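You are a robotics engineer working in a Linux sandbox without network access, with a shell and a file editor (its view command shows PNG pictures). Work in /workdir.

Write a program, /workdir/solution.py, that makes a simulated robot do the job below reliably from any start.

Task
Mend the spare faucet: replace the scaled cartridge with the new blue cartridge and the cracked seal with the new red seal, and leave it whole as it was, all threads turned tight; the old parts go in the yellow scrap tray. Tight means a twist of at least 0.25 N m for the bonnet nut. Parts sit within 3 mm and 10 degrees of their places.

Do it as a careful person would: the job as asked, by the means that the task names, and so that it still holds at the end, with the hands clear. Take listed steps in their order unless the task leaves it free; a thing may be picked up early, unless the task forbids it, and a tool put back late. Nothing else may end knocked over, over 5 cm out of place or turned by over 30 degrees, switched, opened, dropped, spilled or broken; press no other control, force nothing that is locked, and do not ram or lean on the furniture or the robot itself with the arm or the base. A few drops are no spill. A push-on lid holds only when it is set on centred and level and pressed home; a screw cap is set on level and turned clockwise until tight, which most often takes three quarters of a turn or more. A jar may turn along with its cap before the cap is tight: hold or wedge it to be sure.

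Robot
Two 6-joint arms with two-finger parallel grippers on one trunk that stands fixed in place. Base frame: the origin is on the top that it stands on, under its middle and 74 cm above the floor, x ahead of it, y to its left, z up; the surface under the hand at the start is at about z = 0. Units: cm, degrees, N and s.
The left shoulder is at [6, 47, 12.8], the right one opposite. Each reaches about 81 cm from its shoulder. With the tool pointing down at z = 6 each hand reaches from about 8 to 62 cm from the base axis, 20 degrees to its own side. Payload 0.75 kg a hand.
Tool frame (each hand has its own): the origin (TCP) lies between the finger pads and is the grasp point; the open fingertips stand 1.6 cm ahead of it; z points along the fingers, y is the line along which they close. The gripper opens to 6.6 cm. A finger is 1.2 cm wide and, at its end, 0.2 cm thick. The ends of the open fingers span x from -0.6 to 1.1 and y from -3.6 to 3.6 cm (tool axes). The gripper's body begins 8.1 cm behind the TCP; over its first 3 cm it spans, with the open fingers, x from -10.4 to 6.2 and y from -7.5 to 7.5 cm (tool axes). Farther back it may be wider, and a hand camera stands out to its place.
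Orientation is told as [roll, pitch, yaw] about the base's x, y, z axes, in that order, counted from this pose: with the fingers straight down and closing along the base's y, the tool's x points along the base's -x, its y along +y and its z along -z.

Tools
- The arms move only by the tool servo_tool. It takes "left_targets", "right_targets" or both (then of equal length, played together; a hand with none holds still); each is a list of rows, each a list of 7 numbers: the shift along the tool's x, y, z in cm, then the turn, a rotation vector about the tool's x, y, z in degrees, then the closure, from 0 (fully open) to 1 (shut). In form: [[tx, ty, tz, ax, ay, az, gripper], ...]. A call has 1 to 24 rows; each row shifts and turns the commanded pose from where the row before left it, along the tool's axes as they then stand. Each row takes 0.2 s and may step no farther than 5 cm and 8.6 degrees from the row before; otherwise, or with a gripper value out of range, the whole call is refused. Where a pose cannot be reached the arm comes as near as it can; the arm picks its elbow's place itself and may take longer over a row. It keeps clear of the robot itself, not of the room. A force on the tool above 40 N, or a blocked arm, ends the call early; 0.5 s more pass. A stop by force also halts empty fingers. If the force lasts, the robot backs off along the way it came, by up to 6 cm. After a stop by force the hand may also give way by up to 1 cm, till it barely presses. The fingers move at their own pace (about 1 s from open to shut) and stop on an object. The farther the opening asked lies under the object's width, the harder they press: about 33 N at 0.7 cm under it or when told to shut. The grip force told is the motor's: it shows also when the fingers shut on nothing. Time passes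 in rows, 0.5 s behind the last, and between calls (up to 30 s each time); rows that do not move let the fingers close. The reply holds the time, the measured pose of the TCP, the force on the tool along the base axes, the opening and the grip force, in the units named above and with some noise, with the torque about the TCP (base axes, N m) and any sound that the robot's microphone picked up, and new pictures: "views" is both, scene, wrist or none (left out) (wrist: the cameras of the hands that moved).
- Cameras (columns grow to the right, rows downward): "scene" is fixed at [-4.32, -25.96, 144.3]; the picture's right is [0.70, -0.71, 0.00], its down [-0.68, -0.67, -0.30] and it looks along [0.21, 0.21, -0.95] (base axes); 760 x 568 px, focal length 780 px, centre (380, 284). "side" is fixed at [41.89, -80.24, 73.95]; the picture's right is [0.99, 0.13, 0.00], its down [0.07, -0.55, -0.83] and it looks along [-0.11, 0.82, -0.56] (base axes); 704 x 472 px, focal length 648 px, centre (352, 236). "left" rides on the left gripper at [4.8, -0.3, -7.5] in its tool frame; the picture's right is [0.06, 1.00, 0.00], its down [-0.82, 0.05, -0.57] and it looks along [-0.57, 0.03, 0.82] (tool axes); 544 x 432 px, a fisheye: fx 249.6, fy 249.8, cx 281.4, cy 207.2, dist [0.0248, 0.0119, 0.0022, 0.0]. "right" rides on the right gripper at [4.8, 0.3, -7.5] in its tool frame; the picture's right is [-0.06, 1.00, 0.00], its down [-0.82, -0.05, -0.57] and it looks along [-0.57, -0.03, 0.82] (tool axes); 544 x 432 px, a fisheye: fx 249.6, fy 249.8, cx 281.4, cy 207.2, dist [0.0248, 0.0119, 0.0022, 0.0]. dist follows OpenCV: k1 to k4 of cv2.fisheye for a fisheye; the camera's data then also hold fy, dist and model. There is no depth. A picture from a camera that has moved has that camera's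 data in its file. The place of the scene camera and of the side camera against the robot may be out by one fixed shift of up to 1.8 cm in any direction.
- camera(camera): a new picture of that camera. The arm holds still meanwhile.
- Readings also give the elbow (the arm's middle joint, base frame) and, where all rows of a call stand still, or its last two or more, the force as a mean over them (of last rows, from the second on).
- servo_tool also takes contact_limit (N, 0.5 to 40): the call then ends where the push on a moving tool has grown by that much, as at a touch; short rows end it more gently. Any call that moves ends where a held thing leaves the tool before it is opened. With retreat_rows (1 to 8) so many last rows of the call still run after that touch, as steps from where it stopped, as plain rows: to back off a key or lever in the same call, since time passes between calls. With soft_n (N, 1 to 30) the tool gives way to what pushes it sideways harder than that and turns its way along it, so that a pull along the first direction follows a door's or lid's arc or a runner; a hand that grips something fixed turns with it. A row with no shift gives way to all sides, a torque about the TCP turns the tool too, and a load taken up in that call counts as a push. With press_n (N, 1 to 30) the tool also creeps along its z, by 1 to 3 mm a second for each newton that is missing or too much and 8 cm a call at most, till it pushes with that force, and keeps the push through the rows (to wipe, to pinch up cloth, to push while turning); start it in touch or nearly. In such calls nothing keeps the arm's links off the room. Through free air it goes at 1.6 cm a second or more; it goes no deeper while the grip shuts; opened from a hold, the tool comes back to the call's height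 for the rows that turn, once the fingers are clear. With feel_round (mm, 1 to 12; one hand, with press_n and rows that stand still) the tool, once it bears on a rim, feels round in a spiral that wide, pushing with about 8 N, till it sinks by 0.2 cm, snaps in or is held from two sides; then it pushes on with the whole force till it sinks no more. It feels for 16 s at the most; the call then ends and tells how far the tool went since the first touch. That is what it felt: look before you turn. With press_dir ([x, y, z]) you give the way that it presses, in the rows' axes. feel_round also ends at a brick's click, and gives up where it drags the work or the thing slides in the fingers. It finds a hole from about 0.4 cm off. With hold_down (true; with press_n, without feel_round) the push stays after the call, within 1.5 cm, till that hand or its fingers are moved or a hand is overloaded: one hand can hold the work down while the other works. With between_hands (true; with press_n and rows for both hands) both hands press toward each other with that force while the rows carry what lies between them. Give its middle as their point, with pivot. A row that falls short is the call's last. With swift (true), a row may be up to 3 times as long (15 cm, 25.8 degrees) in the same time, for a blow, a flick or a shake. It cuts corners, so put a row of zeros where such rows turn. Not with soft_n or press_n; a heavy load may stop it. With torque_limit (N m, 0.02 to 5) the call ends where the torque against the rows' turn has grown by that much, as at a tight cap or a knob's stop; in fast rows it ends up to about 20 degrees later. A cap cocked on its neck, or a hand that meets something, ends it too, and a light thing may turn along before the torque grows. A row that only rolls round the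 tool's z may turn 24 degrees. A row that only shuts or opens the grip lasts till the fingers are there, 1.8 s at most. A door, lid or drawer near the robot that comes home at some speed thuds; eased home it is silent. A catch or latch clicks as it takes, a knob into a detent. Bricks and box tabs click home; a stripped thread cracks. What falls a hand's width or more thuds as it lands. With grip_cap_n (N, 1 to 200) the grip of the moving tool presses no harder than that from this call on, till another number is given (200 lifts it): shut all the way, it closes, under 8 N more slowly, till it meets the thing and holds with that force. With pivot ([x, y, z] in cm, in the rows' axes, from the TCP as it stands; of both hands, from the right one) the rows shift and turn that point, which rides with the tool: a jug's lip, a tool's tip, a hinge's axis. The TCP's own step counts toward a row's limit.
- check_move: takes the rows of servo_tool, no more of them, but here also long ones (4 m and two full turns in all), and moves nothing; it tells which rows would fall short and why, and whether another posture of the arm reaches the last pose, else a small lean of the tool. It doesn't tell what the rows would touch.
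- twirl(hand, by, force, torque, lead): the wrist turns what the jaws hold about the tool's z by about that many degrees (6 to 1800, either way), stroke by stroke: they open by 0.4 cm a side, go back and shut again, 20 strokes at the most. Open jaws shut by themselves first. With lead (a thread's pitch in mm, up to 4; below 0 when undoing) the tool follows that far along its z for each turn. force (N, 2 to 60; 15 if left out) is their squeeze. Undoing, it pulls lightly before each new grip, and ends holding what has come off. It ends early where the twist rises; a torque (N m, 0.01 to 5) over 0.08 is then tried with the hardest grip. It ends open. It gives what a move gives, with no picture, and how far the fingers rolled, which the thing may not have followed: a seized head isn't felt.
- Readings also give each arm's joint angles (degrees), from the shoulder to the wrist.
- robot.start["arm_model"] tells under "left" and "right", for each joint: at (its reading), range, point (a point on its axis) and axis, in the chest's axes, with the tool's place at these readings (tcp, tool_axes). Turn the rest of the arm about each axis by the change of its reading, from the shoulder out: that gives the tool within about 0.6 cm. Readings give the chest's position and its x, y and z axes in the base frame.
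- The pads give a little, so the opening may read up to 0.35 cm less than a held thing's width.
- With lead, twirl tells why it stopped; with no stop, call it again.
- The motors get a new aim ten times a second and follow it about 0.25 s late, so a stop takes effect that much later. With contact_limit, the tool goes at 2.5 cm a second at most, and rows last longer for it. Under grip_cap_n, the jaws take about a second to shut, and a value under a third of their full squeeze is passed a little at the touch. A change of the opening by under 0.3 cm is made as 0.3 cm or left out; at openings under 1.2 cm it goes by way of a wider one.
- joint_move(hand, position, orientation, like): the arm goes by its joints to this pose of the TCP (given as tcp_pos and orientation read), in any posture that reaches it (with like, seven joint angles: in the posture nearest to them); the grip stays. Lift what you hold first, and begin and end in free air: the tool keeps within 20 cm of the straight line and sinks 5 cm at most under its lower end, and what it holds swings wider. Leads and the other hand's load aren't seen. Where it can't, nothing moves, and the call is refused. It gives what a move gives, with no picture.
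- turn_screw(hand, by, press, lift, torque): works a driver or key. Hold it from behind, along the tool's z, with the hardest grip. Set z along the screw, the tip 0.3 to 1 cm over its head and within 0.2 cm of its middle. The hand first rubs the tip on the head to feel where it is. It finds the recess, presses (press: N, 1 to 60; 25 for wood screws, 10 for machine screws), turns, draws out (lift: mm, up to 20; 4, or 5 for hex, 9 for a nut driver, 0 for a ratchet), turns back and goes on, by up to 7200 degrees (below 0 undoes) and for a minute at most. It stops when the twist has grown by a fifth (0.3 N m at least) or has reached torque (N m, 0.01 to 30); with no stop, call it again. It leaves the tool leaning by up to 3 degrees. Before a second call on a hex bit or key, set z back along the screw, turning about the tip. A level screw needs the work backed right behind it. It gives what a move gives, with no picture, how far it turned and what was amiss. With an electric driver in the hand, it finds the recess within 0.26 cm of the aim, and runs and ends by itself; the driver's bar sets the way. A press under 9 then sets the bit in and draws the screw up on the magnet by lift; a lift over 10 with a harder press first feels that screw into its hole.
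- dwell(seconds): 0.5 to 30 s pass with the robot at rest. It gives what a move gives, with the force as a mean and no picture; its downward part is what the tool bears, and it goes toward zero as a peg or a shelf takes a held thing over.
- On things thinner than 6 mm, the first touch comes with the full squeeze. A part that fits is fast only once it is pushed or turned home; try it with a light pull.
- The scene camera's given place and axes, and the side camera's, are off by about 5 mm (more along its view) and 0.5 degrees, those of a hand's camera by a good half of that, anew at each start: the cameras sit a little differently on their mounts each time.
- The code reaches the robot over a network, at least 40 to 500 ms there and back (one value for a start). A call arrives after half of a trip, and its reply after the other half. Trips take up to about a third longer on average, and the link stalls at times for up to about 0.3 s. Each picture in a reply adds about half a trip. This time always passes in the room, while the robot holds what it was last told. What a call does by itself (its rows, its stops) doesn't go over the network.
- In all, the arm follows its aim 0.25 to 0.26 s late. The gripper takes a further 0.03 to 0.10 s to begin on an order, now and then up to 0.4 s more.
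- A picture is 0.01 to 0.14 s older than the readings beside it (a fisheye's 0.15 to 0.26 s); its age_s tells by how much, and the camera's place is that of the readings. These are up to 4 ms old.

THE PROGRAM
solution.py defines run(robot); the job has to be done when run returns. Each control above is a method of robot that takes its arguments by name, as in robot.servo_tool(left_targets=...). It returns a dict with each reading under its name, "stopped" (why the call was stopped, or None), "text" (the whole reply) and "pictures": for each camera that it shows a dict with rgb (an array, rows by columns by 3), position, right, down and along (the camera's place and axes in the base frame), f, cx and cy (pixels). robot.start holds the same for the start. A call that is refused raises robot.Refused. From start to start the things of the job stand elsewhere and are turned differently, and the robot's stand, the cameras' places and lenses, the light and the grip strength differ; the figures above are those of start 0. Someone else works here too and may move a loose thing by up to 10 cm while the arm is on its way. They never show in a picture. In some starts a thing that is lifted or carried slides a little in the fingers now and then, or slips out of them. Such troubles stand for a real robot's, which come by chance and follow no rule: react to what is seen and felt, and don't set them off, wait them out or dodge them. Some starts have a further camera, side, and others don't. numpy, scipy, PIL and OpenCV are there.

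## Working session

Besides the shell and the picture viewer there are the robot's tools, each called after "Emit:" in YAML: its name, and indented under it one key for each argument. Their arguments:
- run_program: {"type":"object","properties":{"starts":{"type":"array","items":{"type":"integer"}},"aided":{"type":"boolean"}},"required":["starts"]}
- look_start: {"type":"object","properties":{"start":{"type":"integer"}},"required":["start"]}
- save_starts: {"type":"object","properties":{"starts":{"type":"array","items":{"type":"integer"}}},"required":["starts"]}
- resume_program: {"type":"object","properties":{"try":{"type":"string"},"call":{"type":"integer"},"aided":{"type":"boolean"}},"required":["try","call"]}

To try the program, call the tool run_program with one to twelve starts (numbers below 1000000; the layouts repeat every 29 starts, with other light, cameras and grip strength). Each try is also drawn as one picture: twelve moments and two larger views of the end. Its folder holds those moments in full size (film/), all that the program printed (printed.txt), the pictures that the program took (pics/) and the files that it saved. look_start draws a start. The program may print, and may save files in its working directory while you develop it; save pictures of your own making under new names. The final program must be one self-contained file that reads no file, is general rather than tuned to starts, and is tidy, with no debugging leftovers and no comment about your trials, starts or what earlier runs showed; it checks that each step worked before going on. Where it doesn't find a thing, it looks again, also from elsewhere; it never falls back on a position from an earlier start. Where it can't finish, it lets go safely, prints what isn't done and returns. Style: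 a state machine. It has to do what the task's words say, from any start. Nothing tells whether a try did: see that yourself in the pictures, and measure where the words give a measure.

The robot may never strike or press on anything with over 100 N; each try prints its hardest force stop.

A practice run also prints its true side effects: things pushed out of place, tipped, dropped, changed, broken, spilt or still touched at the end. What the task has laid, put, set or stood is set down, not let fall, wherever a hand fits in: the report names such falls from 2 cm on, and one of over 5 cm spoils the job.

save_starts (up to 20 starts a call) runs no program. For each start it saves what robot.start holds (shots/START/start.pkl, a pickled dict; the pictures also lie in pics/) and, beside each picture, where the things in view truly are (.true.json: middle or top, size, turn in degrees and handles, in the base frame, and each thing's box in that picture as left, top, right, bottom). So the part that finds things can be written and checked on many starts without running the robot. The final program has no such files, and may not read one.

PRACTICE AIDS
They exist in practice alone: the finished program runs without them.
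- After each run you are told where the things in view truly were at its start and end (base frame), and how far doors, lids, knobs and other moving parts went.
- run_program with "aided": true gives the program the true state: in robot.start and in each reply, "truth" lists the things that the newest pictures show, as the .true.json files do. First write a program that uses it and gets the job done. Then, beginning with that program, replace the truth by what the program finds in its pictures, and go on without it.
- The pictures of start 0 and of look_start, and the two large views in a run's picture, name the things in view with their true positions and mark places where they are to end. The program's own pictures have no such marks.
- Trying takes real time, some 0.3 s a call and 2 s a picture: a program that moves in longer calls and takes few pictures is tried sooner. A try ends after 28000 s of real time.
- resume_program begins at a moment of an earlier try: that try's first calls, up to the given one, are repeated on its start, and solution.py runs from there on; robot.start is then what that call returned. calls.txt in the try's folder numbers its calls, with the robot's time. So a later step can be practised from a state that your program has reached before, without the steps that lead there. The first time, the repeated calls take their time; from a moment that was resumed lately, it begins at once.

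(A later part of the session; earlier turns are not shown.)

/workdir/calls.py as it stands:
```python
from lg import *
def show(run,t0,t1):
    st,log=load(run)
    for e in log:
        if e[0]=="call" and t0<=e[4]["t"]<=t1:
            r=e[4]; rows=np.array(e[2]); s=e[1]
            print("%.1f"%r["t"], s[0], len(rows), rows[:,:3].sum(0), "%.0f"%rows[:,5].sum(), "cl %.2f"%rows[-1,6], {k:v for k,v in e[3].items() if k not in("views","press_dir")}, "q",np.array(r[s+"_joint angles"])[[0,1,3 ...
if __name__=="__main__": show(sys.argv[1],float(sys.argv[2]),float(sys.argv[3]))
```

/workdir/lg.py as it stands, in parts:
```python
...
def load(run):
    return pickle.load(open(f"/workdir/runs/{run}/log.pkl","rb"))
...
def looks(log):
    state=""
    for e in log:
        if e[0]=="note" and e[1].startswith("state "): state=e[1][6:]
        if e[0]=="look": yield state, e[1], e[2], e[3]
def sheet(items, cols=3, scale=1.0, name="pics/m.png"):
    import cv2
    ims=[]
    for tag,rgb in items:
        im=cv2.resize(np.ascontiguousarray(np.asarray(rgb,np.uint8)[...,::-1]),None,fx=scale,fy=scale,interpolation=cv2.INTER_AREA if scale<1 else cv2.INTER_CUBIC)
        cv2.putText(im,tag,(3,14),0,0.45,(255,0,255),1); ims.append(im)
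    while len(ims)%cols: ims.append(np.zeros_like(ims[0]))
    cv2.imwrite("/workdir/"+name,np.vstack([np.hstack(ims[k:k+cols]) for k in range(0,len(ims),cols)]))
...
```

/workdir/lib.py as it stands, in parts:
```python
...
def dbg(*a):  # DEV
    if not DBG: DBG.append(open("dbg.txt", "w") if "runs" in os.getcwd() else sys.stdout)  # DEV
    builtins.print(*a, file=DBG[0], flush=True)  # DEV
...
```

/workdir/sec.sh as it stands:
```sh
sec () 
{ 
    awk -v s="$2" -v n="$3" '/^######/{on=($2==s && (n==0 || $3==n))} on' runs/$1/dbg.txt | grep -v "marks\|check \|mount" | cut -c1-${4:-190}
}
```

```bash
cd /workdir && cat > t51.py <<'EOF'
import glob,re,numpy as np
for f in sorted(glob.glob('runs/0[12]*_start*/dbg.txt')):
    run=f.split('/')[1]
    if int(run[:3])<14: continue
    L=open(f).read().splitlines(); on=False; out=[]; seq=[]
    for l in L:
        if l.startswith('######'):
            on='scrap_seal' in l
        if not on: continue
        m=re.match(r'== reached (\S+): \[(.*?)\] .* l \[(.*?)\] h(-?\d+) l(\d+)',l)
        if m:
            d=np.array(m[2].split(),float); h=np.radians(float(m[4])); seq.append('%.2f(%+.1f)'%(float(m[1])+d[2],d[0]*np.cos(h)+d[1]*np.sin(h))); z=float(m[3].split()[2])
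        m=re.match(r'== seized cracked seal .* l \[(.*?)\] h.* w (\S+)',l)
        if m and seq: seq.append('S%+.2f w%s'%(float(m[1].split()[2])-z,m[2])); first=True
        m=re.match(r'  held cracked seal (\S+) .* slid \[(.*?)\]',l)
        if m and seq and seq[-1].startswith('S'): seq.append('slid[%s]'%' '.join(m[2].split()[::2]))
        m=re.match(r'  gauge scaled cartridge \S+ .* T \[(.*?)\]',l)
        if m and seq: seq.append('CART' if float(m[1].split()[2])>9 else 'ok')
        if l.startswith('FELL'): seq.append('inj')
        if l.startswith('TROUBLE'): seq.append('T:'+l.split('seal')[-1][:12])
    if seq: print(run[:3],run[9:],' '.join(seq)[:260])
EOF
python3 t51.py
```

```text
014 32 0.63(+0.3) 0.44(-0.1) 0.39(-0.0) 0.27(+0.2) 0.04(-0.3) S+0.05 w2.91 slid[-0.02 -0.02] CART 0.21(-0.1) S+0.03 w2.88 slid[0.07 -0.02] ok
014 33 0.54(-0.2) 0.52(-0.2) 0.35(+0.0) 0.14(-0.3) S-0.06 w2.89 slid[-0.06 -0.04] ok
014 36 0.65(-0.1) 0.51(+0.1) 0.30(-0.1) 0.22(+0.3) S+0.00 w2.9 slid[-0.07 -0.03] ok
014 39 0.55(-0.2) 0.53(-0.1) 0.43(+0.1) 0.30(-0.1) 0.19(-0.3) S-0.07 w2.88 slid[-0.16 -0.06] ok
014 41 0.60(-0.1) 0.50(+0.2) 0.44(-0.1) 0.23(+0.1) 0.06(-0.1) S+0.02 w2.9 slid[-0.02 -0.] ok T: slipped fro T: T: is not wher T: T: T: T: does not co
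014 42 0.53(-0.1) 0.50(-0.3) 0.33(-0.5) 0.20(-0.2) S-0.08 w2.9 slid[-0.18 -0.06] ok
014 43 0.71(+0.3) 0.43(-0.3) 0.39(-0.0) 0.20(-0.4) S+0.02 w2.9 slid[0.02 -0.05] ok
014 47 0.61(-0.0) 0.52(-0.1) 0.29(-0.1) 0.16(-0.0) S-0.04 w2.88 slid[-0.07 -0.05] ok
014 48 0.57(-0.1) 0.46(-0.4) 0.36(-0.1) 0.15(-0.0) S+0.03 w2.9 slid[-0.02 -0.02] ok
014 50 0.50(-0.3) 0.51(+0.4) 0.41(+0.2) 0.03(-0.3) -0.11(+0.1) S-0.02 w2.92 slid[-0.17 -0.07] CART 0.00(+0.2) S+0.05 w2.88 slid[0.02 -0.04] ok
014 53 0.63(+0.3) 0.50(-0.1) 0.31(-0.0) 0.09(-0.3) S+0.05 w2.92 slid[-0.18 -0.06] ok
014 56 0.63(-0.0) 0.51(-0.0) 0.34(+0.0) 0.19(+0.2) -0.12(-0.4) S+0.09 w2.9 slid[-0.01 -0.01] ok
016 205 0.72(+0.1) 0.48(+0.2) 0.44(+0.0) 0.37(+0.3) S+0.14 w2.07 T: does not co 0.59(-0.0) 0.52(-0.2) 0.34(-0.2) 0.21(+0.2) S+0.03 w2.88 slid[-0.1 -0.05]
016 207 0.70(+0.1) 0.49(-0.2) 0.34(+0.0) 0.25(-0.1) S-0.02 w2.86 slid[-0.12 -0.02]
016 211 0.63(+0.1) 0.46(-0.2) 0.41(-0.0) 0.14(+0.2) -0.05(+0.0) S+0.01 w2.92 slid[-0.09 -0.02] 0.11(+0.4) S+0.03 w2.88 slid[0.02 -0.03]
016 215 0.64(+0.2) 0.45(-0.0) 0.32(+0.4) S+0.20 w1.57 T: does not co 0.57(-0.1) 0.53(+0.3) 0.34(-0.1) 0.12(+0.2) S+0.15 w2.81 slid[0.27 0.03]
016 216 0.63(-0.1) 0.47(-0.2) 0.38(+0.2) 0.11(-0.3) S+0.01 w2.91 slid[0.03 -0.02]
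016 219 0.67(+0.1) 0.53(-0.2) 0.41(-0.1) 0.24(+0.0) 0.06(-0.0) S+0.02 w2.9 slid[-0.02 -0.04]
019 290 0.65(-0.1) 0.39(-0.1) 0.42(-0.2) 0.28(+0.2) S+0.10 w2.89 slid[0.02 -0.02] ok T: slipped fro 0.58(-0.3) 0.23(-0.2) S-0.03 w2.89 slid[-0.15 -0.07] ok
019 291 0.75(+0.2) 0.28(-0.3) 0.13(-0.1) S-0.01 w2.89 slid[-0.09 -0.02] ok
019 292 0.64(+0.1) 0.49(-0.2) 0.33(-0.1) 0.18(+0.0) S+0.04 w2.9 slid[0.07 -0.] ok T: slipped fro S-11.28 w1.94 slid[0.14 0.04]
019 293 0.57(-0.1) 0.38(-0.0) 0.40(+0.2) 0.26(-0.1) 0.06(-0.1) S-0.01 w2.9 slid[-0.16 -0.04] ok inj T: slipped fro S-10.48 w1.96 slid[-0.14 0.19]
019 294 0.64(+0.2) 0.41(-0.2) 0.26(+0.1) S+0.04 w2.89 slid[0.11 0.01] ok
019 296 0.51(-0.2) 0.43(+0.2) 0.29(-0.0) 0.18(-0.2) S-0.01 w2.96 slid[-0.02 -0.03] ok
019 299 0.64(-0.1) 0.47(+0.2) 0.30(-0.2) 0.14(-0.3) S+0.00 w2.9 slid[-0.08 -0.04] ok
019 300 0.71(+0.1) 0.43(+0.1) 0.35(-0.1) 0.06(-0.4) S-0.01 w2.91 slid[-0.07 -0.03] ok
019 303 0.57(-0.2) 0.41(-0.2) 0.11(-0.1) S+0.02 w2.9 slid[-0.09 -0.07] CART 0.44(+0.1) S-0.09 w2.9 slid[-0.06 -0.05] ok
019 304 0.48(-0.1) 0.35(-0.2) 0.18(-0.1) S+0.00 w2.89 slid[-0.09 -0.02] ok
019 307 0.62(-0.4) 0.42(-0.0) 0.33(+0.0) S+0.02 w2.89 slid[0.03 -0.04] ok
019 310 0.59(+0.1) 0.46(-0.2) 0.35(-0.4) 0.19(-0.0) S+0.01 w2.9 slid[-0. -0.02] ok inj T: slipped fro S-8.46 w2.1 slid[0.36 -0.03]
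020 324 0.58(-0.1) 0.45(-0.2) 0.40(+0.0) 0.34(-0.2) S-0.09 w2.87 slid[-0.14 -0.04] ok
020 326 0.60(+0.1) 0.49(+0.1) 0.36(+0.2) 0.21(-0.2) S+0.00 w2.89 slid[-0.05 -0.04] ok T: slipped fro S-11.19 w0.34 slid[-0.18 -0.05]
020 330 0.60(-0.2) 0.62(-0.3) 0.45(+0.0) 0.25(+0.1) 0.00(+0.0) S+0.04 w2.89 slid[0.05 -0.04] ok
020 334 0.61(+0.1) 0.48(-0.1) 0.35(-0.1) S-0.01 w2.86 slid[-0.25 -0.05] ok
020 337 0.60(-0.1) 0.47(-0.1) 0.38(+0.2) S+0.08 w2.9 slid[-0.09 -0.08] ok
020 338 0.54(+0.2) 0.46(+0.1) 0.45(+0.0) 0.20(-0.2) -0.03(+0.2) S+0.05 w2.88 slid[0.04 -0.02] ok inj T: slipped fro S-8.26 w1.99 slid[-0.02 0.01]
020 340 0.61(-0.1) 0.43(-0.0) S+0.11 w1.8 T: does not co 0.61(-0.2) 0.51(+0.1) 0.40(-0.1) 0.17(-0.1) S-0.08 w2.9 slid[-0.09 -0.06] ok
020 341 0.59(-0.1) 0.54(-0.2) 0.36(+0.0) 0.26(-0.2) 0.09(+0.1) S+0.04 w2.9 slid[-0.07 -0.03] ok T: slipped fro S-11.03 w1.96 slid[0.15 0.]
020 342 0.62(+0.1) 0.40(-0.1) 0.35(-0.3) 0.40(+0.0) 0.07(-0.2) -0.10(+0.2) S+0.11 w2.88 slid[0.15 0.01] ok
020 344 0.60(-0.1) 0.48(-0.1) 0.26(+0.1) 0.18(-0.2) -0.08(-0.3) S+0.14 w2.92 slid[0.06 0.04] ok
020 345 0.52(-0.3) 0.39(-0.3) 0.33(+0.0) 0.24(-0.3) 0.02(-0.0) S+0.06 w2.9 slid[0.03 -0.01] ok
020 347 0.56(-0.2) 0.39(-0.2) 0.21(+0.0) S+0.04 w2.89 slid[0.07 -0.02] ok
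021 324 0.69(-0.2) 0.41(-0.1) 0.30(-0.2) 0.21(+0.1) S-0.08 w2.89 slid[-0.15 -0.03] ok
021 326 0.64(+0.2) 0.54(+0.2) 0.34(-0.2) 0.16(+0.0) S+0.02 w2.89 slid[-0. -0.02] ok
021 330 0.58(+0.1) 0.49(-0.0) 0.29(+0.0) 0.11(-0.1) S+0.13 w2.88 slid[0.11 0.02] ok
021 334 0.52(-0.3) 0.50(-0.2) 0.35(-0.0) 0.16(-0.0) S-0.01 w2.9 slid[-0.05 -0.02] ok
021 337 0.63(+0.1) 0.52(-0.2) 0.41(-0.2) 0.32(+0.0) 0.28(-0.1) S+0.04 w2.86 slid[-0.07 -0.02] ok
021 340 0.53(-0.2) 0.48(+0.0) 0.37(-0.3) 0.25(-0.1) 0.12(+0.2) S+0.02 w2.88 slid[0.09 -0.03] ok
021 341 0.59(-0.1) 0.45(-0.0) 0.18(+0.0) S+0.06 w2.9 slid[0.01 -0.04] ok
021 342 0.48(-0.2) 0.38(-0.3) 0.20(-0.1) S+0.05 w2.88 slid[0.03 -0.01] ok
021 345 0.56(-0.3) 0.51(+0.1) 0.35(-0.2) 0.23(+0.2) S+0.02 w2.88 slid[-0.1 -0.08] ok
021 347 0.63(+0.2) 0.41(-0.2) 0.36(+0.0) 0.17(-0.1) 0.04(-0.2) S+0.01 w2.96 slid[-0.06 -0.03] CART 0.01(-0.0) S+0.05 w2.96 slid[0.02 0.02] CART 0.09(-0.2) S+0.01 w2.92 slid[-0.13 -0.05] CART T: does not co 0.59(-0.2) 0.53(-0.0) 0.11(-0.3) -0.19(-0.2) S+0.04 w2.92 slid
```

```bash
cd /workdir && cat > v2.py <<'EOF'
from lg import *
import sys
run=sys.argv[1]; a,b=float(sys.argv[2]),float(sys.argv[3]); n=int(sys.argv[4]); u0,v0,u1,v1=[int(x) for x in sys.argv[5].split(',')]
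st,log=load(run)
items=[("t%.0f %s"%(i["t"],s),np.asarray(p["rgb"])[v0:v1,u0:u1]) for state,s,p,i in looks(log) if a<=i["t"]<=b][:n]
sheet(items,4,float(sys.argv[6]) if len(sys.argv)>6 else 2)
EOF
python3 v2.py 021_start347 165 290 12 190,60,370,260 2; python3 calls.py 021_start347 195 216 | cut -c1-210
```

```text
195.0 l 1 [0.4  0.04 0.14] -0 cl 0.44 {} q [62.7 16.3 90.   0.4 45.6 -4.8] [ 0.15  0.08 14.22] w 3.7 [-3.0, 4.6, -0.3] 0.0 
195.9 l 1 [-0.01  0.06 -0.65] 0 cl 0.44 {} q [62.7 16.3 90.   0.4 46.3 -4.8] [ 0.03  0.24 14.14] w 3.7 [0.8, -0.2, -2.2] 0.03 
197.5 l 1 [0. 0. 0.] 0 cl 1.00 {'grip_cap_n': 10} q [62.7 16.3 90.   0.5 46.3 -5. ] [-0.02  0.22 14.15] w 2.96 [3.0, -5.5, 0.8] 0.0 
199.6 l 6 [-1.46  0.04 -2.38] 0 cl 1.00 {} q [62.8 14.4 89.5  0.2 46.5 -4.8] [ 0.03  0.17 16.16] w 2.96 [3.1, -7.4, -2.8] 0.02 
201.1 l 1 [ 0.62 -0.08  1.49] 0 cl 1.00 {} q [62.8 14.6 89.5  0.2 46.4 -4.8] [ 0.02  0.12 15.97] w 2.96 [-2.9, 6.0, 1.0] 0.01 
202.1 l 1 [ 0.14 -0.04  0.21] 0 cl 1.00 {} q [62.8 15.1 89.3  0.2 46.5 -4.8] [ 0.05  0.05 15.68] w 2.92 [-4.2, 9.6, -2.1] -0.01 
203.1 l 1 [ 0.26 -0.02  0.33] 0 cl 1.00 {} q [62.8 15.4 89.3  0.2 46.5 -4.7] [ 0.07  0.03 15.46] w 2.92 [-2.2, 2.9, 1.9] -0.01 
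204.0 l 1 [-0.01  0.05  0.18] -0 cl 1.00 {} q [62.8 15.6 89.3  0.3 46.4 -4.7] [ 0.07 -0.01 15.24] w 2.92 [-3.0, 4.2, 1.6] -0.01 
205.0 l 1 [ 0.1  -0.06  0.19] 0 cl 1.00 {} q [62.8 15.8 89.3  0.3 46.3 -4.7] [ 0.07 -0.1  15.17] w 2.96 [-4.1, 9.2, 0.3] -0.02 
205.9 l 1 [ 0.08 -0.    0.16] 0 cl 1.00 {} q [62.8 15.8 89.2  0.4 46.3 -4.8] [ 0.06 -0.11 15.14] w 2.92 [-3.6, 4.9, 3.2] -0.02 
206.9 l 1 [-0.11 -0.    0.01] 0 cl 1.00 {} q [62.8 15.9 89.2  0.4 46.3 -4.8] [ 0.07 -0.11 15.04] w 2.96 [-3.9, 6.5, 3.0] 0.02 
208.0 l 1 [0. 0. 0.] 0 cl 0.33 {} q [62.8 16.  89.2  0.3 46.  -4.8] [ 0.14 -0.15 14.97] w 4.44 [-1.0, 2.5, 2.1] -0.03 
209.1 l 1 [0. 0. 0.] 0 cl 0.44 {} q [62.8 16.1 89.2  0.3 46.  -4.8] [ 0.12 -0.15 14.93] w 3.85 [-1.8, 4.9, 0.0] 0.0 
210.0 l 1 [ 0.49 -0.13  0.13] 0 cl 0.44 {} q [62.8 16.1 90.8  0.4 44.4 -4.8] [-0.    0.   14.16] w 3.85 [3.5, -5.3, 1.5] 0.01 
211.0 l 1 [-0.44  0.01 -0.18] 0 cl 0.44 {} q [62.9 16.1 90.9  0.2 44.4 -4.6] [-0.04  0.   14.12] w 3.85 [-1.1, 1.9, -2.4] 0.01 
212.5 l 1 [0. 0. 0.] 0 cl 1.00 {'grip_cap_n': 10} q [62.8 16.1 90.8  0.4 44.2 -4.8] [-0.02 -0.04 14.17] w 2.96 [-0.1, 1.0, 0.4] 0.03 
214.4 l 6 [-1.25  0.01 -2.62] -0 cl 1.00 {} q [62.9 13.8 90.6  0.6 44.8 -5.1] [-0.15  0.09 16.21] w 2.92 [2.1, -5.3, -2.3] 0.01 
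215.9 l 1 [ 0.69 -0.04  1.29] -0 cl 1.00 {} q [62.9 13.9 90.6  0.3 44.7 -4.9] [-0.1   0.06 16.18] w 2.92 [-4.6, 8.6, -2.4] -0.01 
```

View /workdir/pics/m.png

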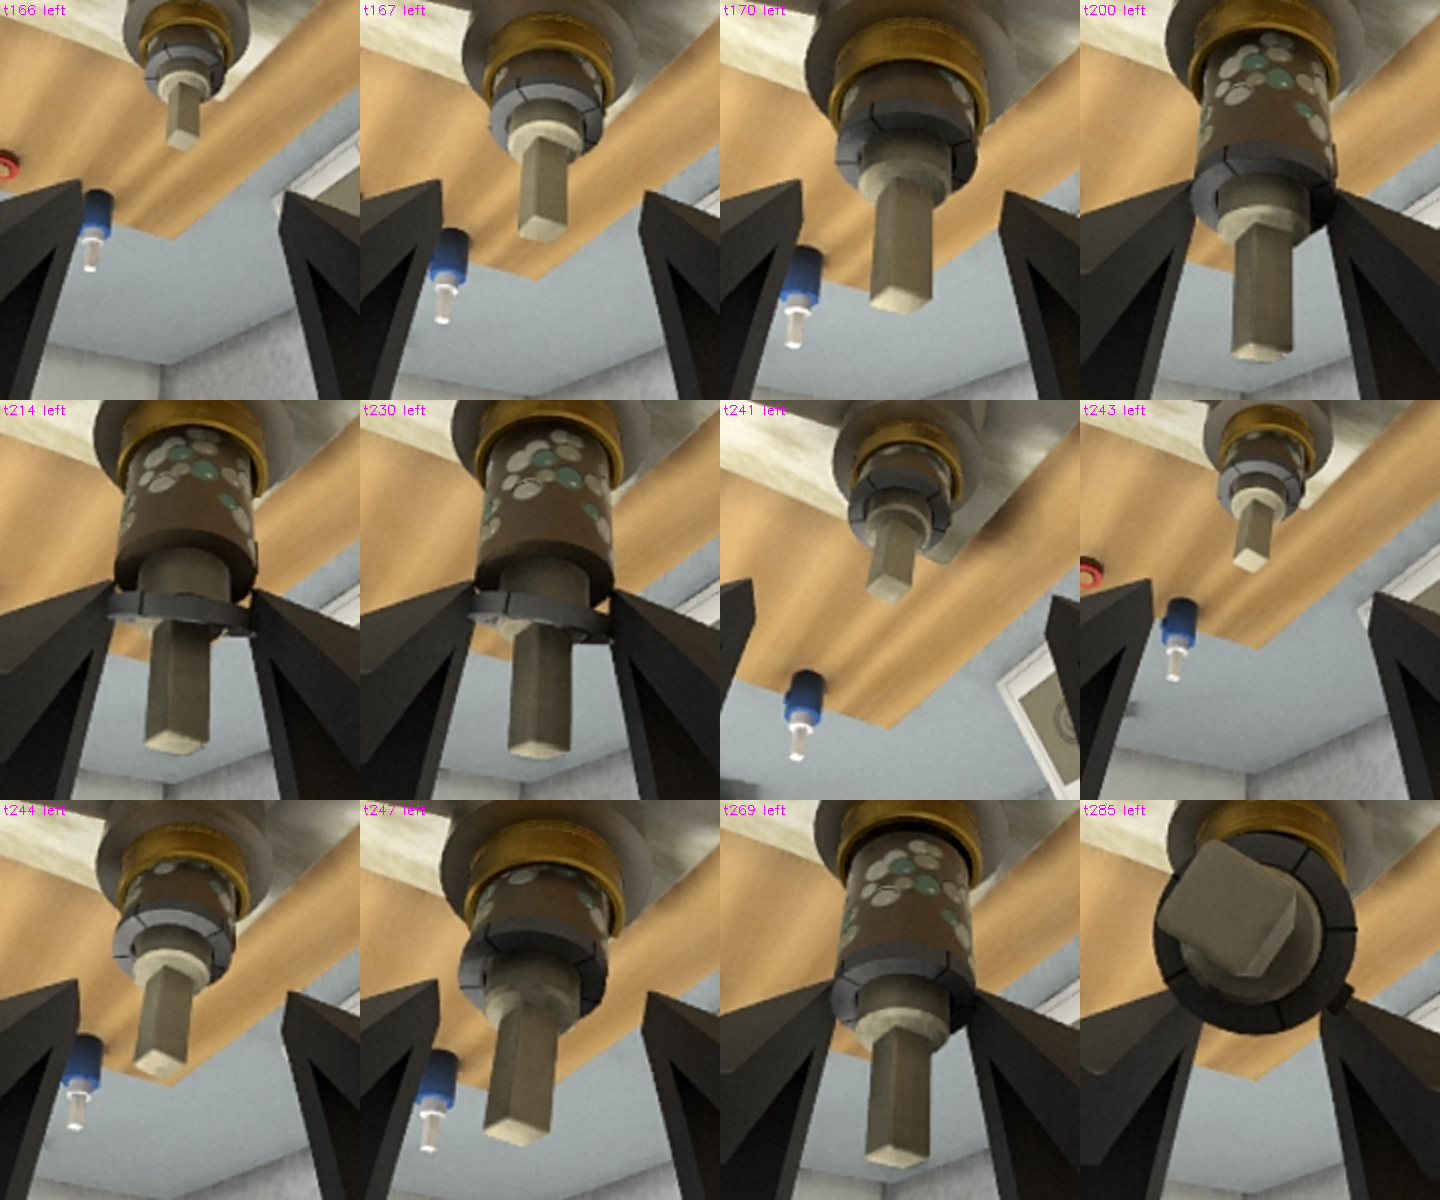

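```bash
cd /workdir && . ./sec.sh; sec 021_start341 lever_on 0 190 | grep -v "settle\|marks\|check" | head -50
```

```text
###### lever_on 1 t 500.4 #310
  chose 0 of 1 room 1.7 twist 38
  loose lever 0.67 [-4.46 11.32  1.04] -90/11 moved [-0.02  0.06 -0.13] T [-4.5  11.55 -0.4 ] -90/11
  loose lever 0.64 [-4.38 11.32  1.03] -90/11 moved [ 0.09  0.   -0.01] T [-4.5  11.55 -0.4 ] -90/11
== seized lever t 507.1 #315 l [-4.36 11.69  3.11] h-90 l30 w 2.74 F [-4.8, 5.6, 0.7] 0.02
  held lever 0.62 [-4.58 11.28  4.02] tilt 10.5 slid [-0.09 -0.01 -0.04] T [-4.65 11.75  2.5 ] -91/12
FELL ('lever', 'lever_on', 'long', 0.9) [-1.69  3.75 19.15] 0.0
TROUBLE lever_on the lever slipped from the hand
###### lever_on 2 t 515.4 #318
== find lever t 517.7 #319 l [-1.7   3.76 19.16] h0 l19 w 4.14 F [-0.9, 2.6, -0.4] -0.04
  faucet 0.61 [ 0.04 -0.01] 0.1 shift [0.   0.   0.01] T [0. 0.] 0
  gauge lever 0.19 [-0.17 -0.02 14.53] tilt 2.1 T [-1.35 18.46  0.2 ] 177/90
  chose 0 of 45 room 3.5 twist 0
  SEARCH lever 4 1 0.21 [-6.38  2.28  6.16] 34/125 1 T [-1.35 18.46  0.2 ] 177/90
  chose 0 of 45 room 8.7 twist 0
  SEARCH lever 4 1 0.29 [-3.01  2.24 14.42] 3/44 1 T [-1.35 18.46  0.2 ] 177/90
  chose 1 of 45 room 9.8 twist 39
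  SEARCH lever 4 2 0.19 [ 2.78 -2.17 16.89] 73/43 True T [-1.35 18.46  0.2 ] 177/90
  chose 0 of 45 room 8.2 twist 46
  SEARCH lever 18 1 0.39 [14.9   9.41  2.57] -84/138 1 T [-1.35 18.46  0.2 ] 177/90
  chose 0 of 45 room 1.4 twist 0
  SEARCH lever 4 1 0.48 [16.57 11.98  1.83] -81/75 1 T [-1.35 18.46  0.2 ] 177/90
  chose 1 of 45 room 2.3 twist 39
  SEARCH lever 4 2 0.45 [16.67 10.37  1.61] -132/75 True T [-1.35 18.46  0.2 ] 177/90
  chose 2 of 45 room 1.0 twist 39
  SEARCH lever 4 3 0.34 [16.54 11.56  1.49] -112/82 1 T [-1.35 18.46  0.2 ] 177/90
  chose 1 of 45 room 9.9 twist 12
  SEARCH lever 18 1 0.24 [-5.77  2.67  5.27] -175/146 1 T [-1.35 18.46  0.2 ] 177/90
  chose 0 of 45 room 9.9 twist 0
  SEARCH lever 18 1 0.50 [15.21 14.63  3.54] 85/55 1 T [-1.35 18.46  0.2 ] 177/90
  chose 1 of 45 room 1.9 twist 33
  SEARCH lever 4 1 0.41 [12.76 15.24  3.13] -50/80 1 T [-1.35 18.46  0.2 ] 177/90
  chose 1 of 45 room 4.3 twist 39
  SEARCH lever 4 2 0.27 [16.22 14.43  1.17] -172/90 0 T [-1.35 18.46  0.2 ] 177/90
  chose 0 of 45 room 9.9 twist 0
  SEARCH lever 18 1 0.41 [ 1.32 18.12  3.17] 85/145 1 T [-1.35 18.46  0.2 ] 177/90
  chose 0 of 45 room 3.8 twist 0
  SEARCH lever 4 1 0.54 [ 1.93 17.7   2.11] -181/90 0 T [-1.35 18.46  0.2 ] 177/90
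  chose 1 of 45 room 5.8 twist 40
  SEARCH lever 4 2 0.48 [ 1.8  17.8   2.03] -180/90 0 T [-1.35 18.46  0.2 ] 177/90
  chose 0 of 45 room 4.5 twist 73
  SEARCH lever 4 3 0.54 [ 1.94 17.66  2.  ] -181/90 0 T [-1.35 18.46  0.2 ] 177/90
TROUBLE lever_on the left hand cannot get at the lever
###### lever_on 3 t 627.2 #350
== find lever t 316.3 #351 r [ -5.46 -42.27  26.01] h0 l1 w 4.44 F [4.5, 2.5, 4.0] 0.03
  chose 5 of 45 room 3.0 twist 0
  SEARCH lever 4 1 0.42 [ 1.88 17.55  2.24] -157/86 1 T [-1.35 18.46  0.2 ] 177/90
  chose 8 of 45 room 2.8 twist 6
  SEARCH lever 4 2 0.38 [ 1.95 17.7   2.16] -181/90 0 T [-1.35 18.46  0.2 ] 177/90
  chose 9 of 45 room 2.8 twist 6
```

```bash
cd /workdir && . ./sec.sh; sec 021_start344 dome_off 0 190 | grep -v "settle\|marks\|check" | head -70
```

```text
###### dome_off 1 t 25.9 #17
  faucet 0.67 [ 0.03 -0.04] -0.0 shift [0.03 0.01 0.03] T [0. 0.] 0
  faucet 0.59 [ 0.04 -0.01] 0.1 shift [-0.04 -0.01 -0.  ] T [0. 0.] 0
   TEXT #22 ['heard: pop']
== seized dome t 34.2 #22 l [ 0.06 -0.05 13.43] h-55 l20 w 5.17 F [1.3, -0.5, -0.6] 0.0
  held dome 0.68 [-0.14  0.25 17.75] tilt 0.5 slid [ 0.09 -0.01 -0.05] T [-0.2  0.3 17.7] 0/0
== pulled off t 37.5 #23 l [-0.07  0.15 21.21] h-55 l20 w 5.17 F [0.3, -0.8, -5.6] 0.0
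  chose 65 of 312 room 2.5 twist 37
FELL ('dome', 'dome_off', 'away', 1.2) [ 0.06  1.1  21.7 ] 0.0
TROUBLE dome_off the dome slipped from the hand
###### dome_off 2 t 40.8 #25
== find dome t 42.4 #26 l [ 0.16  1.07 21.76] h-53 l21 w 6.6 F [5.2, -6.5, 1.4] -0.01
  faucet 0.31 [ 0.02 -0.  ] 0.2 shift [-0.01 -0.01 -0.  ] T [0. 0.] 0
  gauge dome 0.30 [-0.05  0.29 10.95] tilt 5.2 T [ 0.   1.3 11. ] 0/32
  chose 0 of 45 room 1.3 twist 0
  SEARCH dome 4 1 0.00 [-0.03  1.2  22.24] 0/0 False T [ 0.   1.3 11. ] 0/32
  chose 0 of 45 room 9.9 twist 0
  SEARCH dome 4 1 0.28 [-0.85  1.46 15.57] -106/37 1 T [ 0.   1.3 11. ] 0/32
  chose 1 of 45 room 9.9 twist 39
  SEARCH dome 4 2 0.17 [-1.1   1.96 16.16] 11/18 True T [ 0.   1.3 11. ] 0/32
  chose 0 of 45 room 7.4 twist 46
  SEARCH dome 18 1 0.28 [-1.32 -5.2   5.68] -1/0 0 T [ 0.   1.3 11. ] 0/32
  chose 1 of 45 room 7.1 twist 12
  SEARCH dome 18 1 0.29 [ 5.14 -2.1   7.07] -205/59 1 T [ 0.   1.3 11. ] 0/32
  chose 0 of 45 room 9.9 twist 0
  SEARCH dome 18 1 0.21 [ 6.97 17.04  3.87] -49/90 0 T [ 0.   1.3 11. ] 0/32
  chose 0 of 45 room 9.9 twist 0
  SEARCH dome 18 1 0.14 [-15.18  23.37   2.22] 1/180 0 T [ 0.   1.3 11. ] 0/32
  chose 0 of 45 room 9.9 twist 0
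  SEARCH dome 18 1 0.25 [-1.62 42.54  2.67] -96/90 0 T [ 0.   1.3 11. ] 0/32
  chose 0 of 45 room 9.9 twist 0
  SEARCH dome 18 1 0.47 [ 5.63 43.59  2.61] -10/90 0 T [ 0.   1.3 11. ] 0/32
  chose 0 of 45 room 9.9 twist 0
  SEARCH dome 4 1 0.42 [ 5.48 43.68  2.65] -9/90 0 T [ 0.   1.3 11. ] 0/32
  chose 1 of 45 room 9.9 twist 41
  SEARCH dome 4 2 0.38 [ 5.65 43.46  2.67] -8/90 0 T [ 0.   1.3 11. ] 0/32
  chose 0 of 45 room 9.9 twist 74
  SEARCH dome 4 3 0.37 [ 5.47 40.43  2.42] 81/90 0 T [ 0.   1.3 11. ] 0/32
  chose 0 of 2 room 0.7 twist 111
  loose dome 0.32 [ 5.76 41.6   1.65] -268/92 moved [-0.03 -0.81 -0.77] T [ 0.   1.3 11. ] 0/32
TROUBLE dome_off the dome is not where it was
###### dome_off 3 t 93.8 #54
== find dome t 93.8 #54 l [ 4.39 33.07  8.32] h81 l53 w 6.6 F [-5.4, 4.9, 1.5] -0.1
  chose 0 of 45 room 9.9 twist 0
  SEARCH dome 4 1 0.49 [ 5.18 40.56  2.63] 82/90 0 T [ 0.   1.3 11. ] 0/32
  chose 1 of 45 room 9.9 twist 42
  SEARCH dome 4 2 0.38 [ 5.32 40.12  2.59] 81/90 0 T [ 0.   1.3 11. ] 0/32
  chose 0 of 45 room 9.9 twist 74
  SEARCH dome 4 3 0.32 [ 5.47 40.7   2.48] 81/90 0 T [ 0.   1.3 11. ] 0/32
  chose 0 of 45 room 9.9 twist 49
  SEARCH dome 18 1 0.34 [14.27 47.77  2.64] -255/90 0 T [ 0.   1.3 11. ] 0/32
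  chose 0 of 45 room 5.4 twist 0
  SEARCH dome 4 1 0.14 [15.78 47.49  2.  ] -4/0 0 T [ 0.   1.3 11. ] 0/32
  chose 1 of 45 room 9.9 twist 13
  SEARCH dome 18 1 0.26 [ 5.21 40.59  2.22] 1/180 0 T [ 0.   1.3 11. ] 0/32
  chose 0 of 45 room 9.9 twist 0
  SEARCH dome 18 1 0.22 [ 0.77 18.49  3.51] -207/90 0 T [ 0.   1.3 11. ] 0/32
  chose 0 of 45 room 9.9 twist 0
  SEARCH dome 18 1 0.18 [-14.88  23.19   2.65] -12/90 0 T [ 0.   1.3 11. ] 0/32
  chose 0 of 45 room 9.9 twist 0
  SEARCH dome 18 1 0.17 [-0.5  43.48  2.  ] -1/0 0 T [ 0.   1.3 11. ] 0/32
  chose 0 of 45 room 9.9 twist 0
  SEARCH dome 18 1 0.22 [ 5.71 43.81  2.64] -16/90 0 T [ 0.   1.3 11. ] 0/32
  chose 0 of 45 room 9.9 twist 0
  SEARCH dome 18 1 0.20 [-8.46  6.35  6.31] -74/90 0 T [ 0.   1.3 11. ] 0/32
  chose 5 of 45 room 5.1 twist 0
  SEARCH dome 18 1 0.43 [-0.49 -7.16  6.59] -32/29 1 T [ 0.   1.3 11. ] 0/32
  chose 1 of 45 room 2.0 twist 33
  SEARCH dome 4 1 0.16 [-2.23 -5.37  6.49] 79/104 1 T [ 0.   1.3 11. ] 0/32
  chose 5 of 45 room 6.6 twist 0
```

```bash
cd /workdir && . ./sec.sh; sec 021_start338 lever_off 0 190 | grep -v "settle \[\|marks\|check" | head -90
```

```text
###### lever_off 1 t 5.2 #3
  faucet 0.53 [0.01 0.05] -0.1 shift [0.02 0.03 0.05] T [0. 0.] 0
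  faucet 0.49 [-0.01  0.07] -0.3 shift [ 0.03 -0.    0.04] T [0. 0.] 0
  settled [ 0.08 -0.06 -0.01]
== seized lever t 14.0 #10 l [-0.01  0.12 16.81] h0 l19 w 2.83 F [-2.1, 10.2, -3.0] -0.09
   TEXT #11 ['heard: pop']
  held lever 0.72 [ 0.02  0.21 16.97] tilt 1.6 slid [-0.1  -0.01 -0.08] T [-0.05  0.15 16.7 ] -1/2
== pulled off t 15.8 #11 l [-0.11  0.2  19.03] h0 l19 w 2.72 F [-3.3, 12.5, -7.2] -0.15
  chose 120 of 496 room 1.7 twist 37
   TEXT #13 ['heard: thud']
FELL ('lever', 'lever_off', 'away', 2.5) [-0.69  2.25 18.86] 0.0
TROUBLE lever_off the lever slipped from the hand
###### lever_off 2 t 19.3 #13
== find lever t 20.7 #14 l [-0.69  2.26 18.87] h-18 l16 w 4.26 F [4.7, -13.9, 3.0] 0.02
  faucet 0.68 [0.   0.04] 0.1 shift [-0.01 -0.02 -0.01] T [0. 0.] 0
  gauge lever 0.13 [-0.19  0.19 14.94] tilt 2.9 T [-19.52  12.9   -0.2 ] 143/178
  chose 0 of 45 room 2.4 twist 0
  SEARCH lever 4 1 0.20 [-0.91  4.13  6.42] -111/116 1 T [-19.52  12.9   -0.2 ] 143/178
  chose 0 of 45 room 8.7 twist 0
  SEARCH lever 4 1 0.29 [-2.96  3.   14.4 ] 12/51 1 T [-19.52  12.9   -0.2 ] 143/178
  chose 3 of 45 room 9.9 twist 6
  SEARCH lever 4 2 0.20 [-2.73  2.79 16.93] -191/111 1 T [-19.52  12.9   -0.2 ] 143/178
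  chose 0 of 45 room 7.9 twist 46
  SEARCH lever 18 1 0.63 [-16.46  10.64   0.85] -217/178 0 T [-19.52  12.9   -0.2 ] 143/178
  chose 6 of 45 room 8.9 twist 44
  SEARCH lever 4 1 0.59 [-16.5   10.44   0.79] -215/178 0 T [-19.52  12.9   -0.2 ] 143/178
  chose 5 of 45 room 6.3 twist 86
  SEARCH lever 4 2 0.61 [-16.57  10.42   0.73] -216/178 0 T [-19.52  12.9   -0.2 ] 143/178
  chose 37 of 960 room 0.4 twist 94
  loose lever 0.73 [-14.59   8.94   2.27] -217/179 moved [-0.01 -0.04 -0.04] T [-19.52  12.9   -0.2 ] 143/178
  loose lever 0.75 [-14.41   9.04   2.12] -217/179 moved [ 0.19  0.09 -0.14] T [-19.52  12.9   -0.2 ] 143/178
  settled [-0.03 -0.02 -0.05]
== seized lever t 70.3 #33 l [-13.95   9.15   2.44] h23 l15 w 2.02 F [0.2, 0.0, 5.7] -0.01
TROUBLE lever_off the lever was missed
###### lever_off 3 t 72.3 #35
== find lever t 72.3 #35 l [-12.98   9.69   6.34] h23 l15 w 3.92 F [0.1, 0.0, -6.4] 0.1
  chose 6 of 45 room 8.7 twist 44
  SEARCH lever 4 1 0.52 [-16.17  11.65   0.78] -246/178 0 T [-17.58  15.32  -0.2 ] 112/178
  chose 5 of 45 room 7.3 twist 86
  SEARCH lever 4 2 0.60 [-16.26  11.57   0.65] -247/179 0 T [-17.58  15.32  -0.2 ] 112/178
  chose 103 of 960 room 0.6 twist 62
  loose lever 0.61 [-15.2    9.34   2.15] -247/178 moved [ 0.11  0.05 -0.05] T [-17.58  15.32  -0.2 ] 112/178
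  loose lever 0.51 [-15.12   9.36   2.03] -246/178 moved [ 0.08  0.02 -0.11] T [-17.58  15.32  -0.2 ] 112/178
  settled [-0.03  0.19 -0.3 ]
== seized lever t 96.0 #49 l [-15.16   9.19   2.71] h-126 l28 w 2.04 F [-0.2, 1.6, 7.7] -0.09
TROUBLE lever_off the lever was missed
###### lever_off 4 t 98.0 #51
== find lever t 98.0 #51 l [-13.93  10.84   6.33] h-126 l29 w 3.95 F [-0.3, -3.8, -5.7] 0.15
  chose 6 of 45 room 9.5 twist 45
  SEARCH lever 4 1 0.62 [-17.07  11.5    0.84] -219/179 0 T [-20.01  14.12  -0.2 ] 140/178
  chose 25 of 960 room 0.9 twist 115
  loose lever 0.62 [-15.2   10.16   2.31] -218/178 moved [-0.05  0.21 -0.1 ] T [-20.01  14.12  -0.2 ] 140/178
  loose lever 0.62 [-15.07  10.15   2.26] -219/178 moved [ 0.13 -0.01 -0.05] T [-20.01  14.12  -0.2 ] 140/178
  settled [-0.05  0.21 -0.28]
== seized lever t 116.5 #63 l [-14.57  10.37   2.61] h50 l31 w 2.02 F [3.1, -7.0, 2.0] -0.13
TROUBLE lever_off the lever was missed
###### lever_off 5 t 118.5 #65
== find lever t 118.5 #65 l [-13.15  11.85   6.33] h50 l31 w 3.92 F [-0.2, -0.5, -6.9] 0.16
  chose 6 of 45 room 9.5 twist 45
  SEARCH lever 4 1 0.61 [-17.45  11.95   0.87] -219/179 0 T [-20.31  14.42  -0.2 ] 140/178
  chose 107 of 960 room 2.2 twist 31
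  loose lever 0.58 [-15.24  10.3    2.45] -219/179 moved [ 0.31 -0.1   0.02] T [-20.31  14.42  -0.2 ] 140/178
  loose lever 0.46 [-15.13  10.21   2.4 ] -219/179 moved [ 0.11 -0.09 -0.05] T [-20.31  14.42  -0.2 ] 140/178
  settled [-0.04  0.02 -0.03]
== seized lever t 135.1 #74 l [-14.95  10.4    2.81] h-99 l42 w 2.66 F [0.6, -0.4, -0.6] -0.17
  held lever 0.45 [-15.31   9.98  11.04] tilt 153.0 slid [0.38 0.03 0.65] T [-21.3   12.15   9.1 ] 170/174
TROUBLE lever_off there is no room to set the lever down
###### lever_off 6 t 138.6 #75
TROUBLE lever_off there is no room to set the lever down
###### lever_off 7 t 138.6 #75
TROUBLE lever_off there is no room to set the lever down
###### lever_off 8 t 138.6 #75
TROUBLE lever_off there is no room to set the lever down
###### lever_off 9 t 138.6 #75
TROUBLE lever_off there is no room to set the lever down
###### lever_off 10 t 138.6 #75
TROUBLE lever_off there is no room to set the lever down
  sink [-0.13  0.16 -0.09]
  sink [-0.17  0.24 -0.12]
  sink [-0.07  0.13 -0.12]
  sink [-0.06  0.31 -0.59]
  sink [-0.14  0.59 -1.  ]
```

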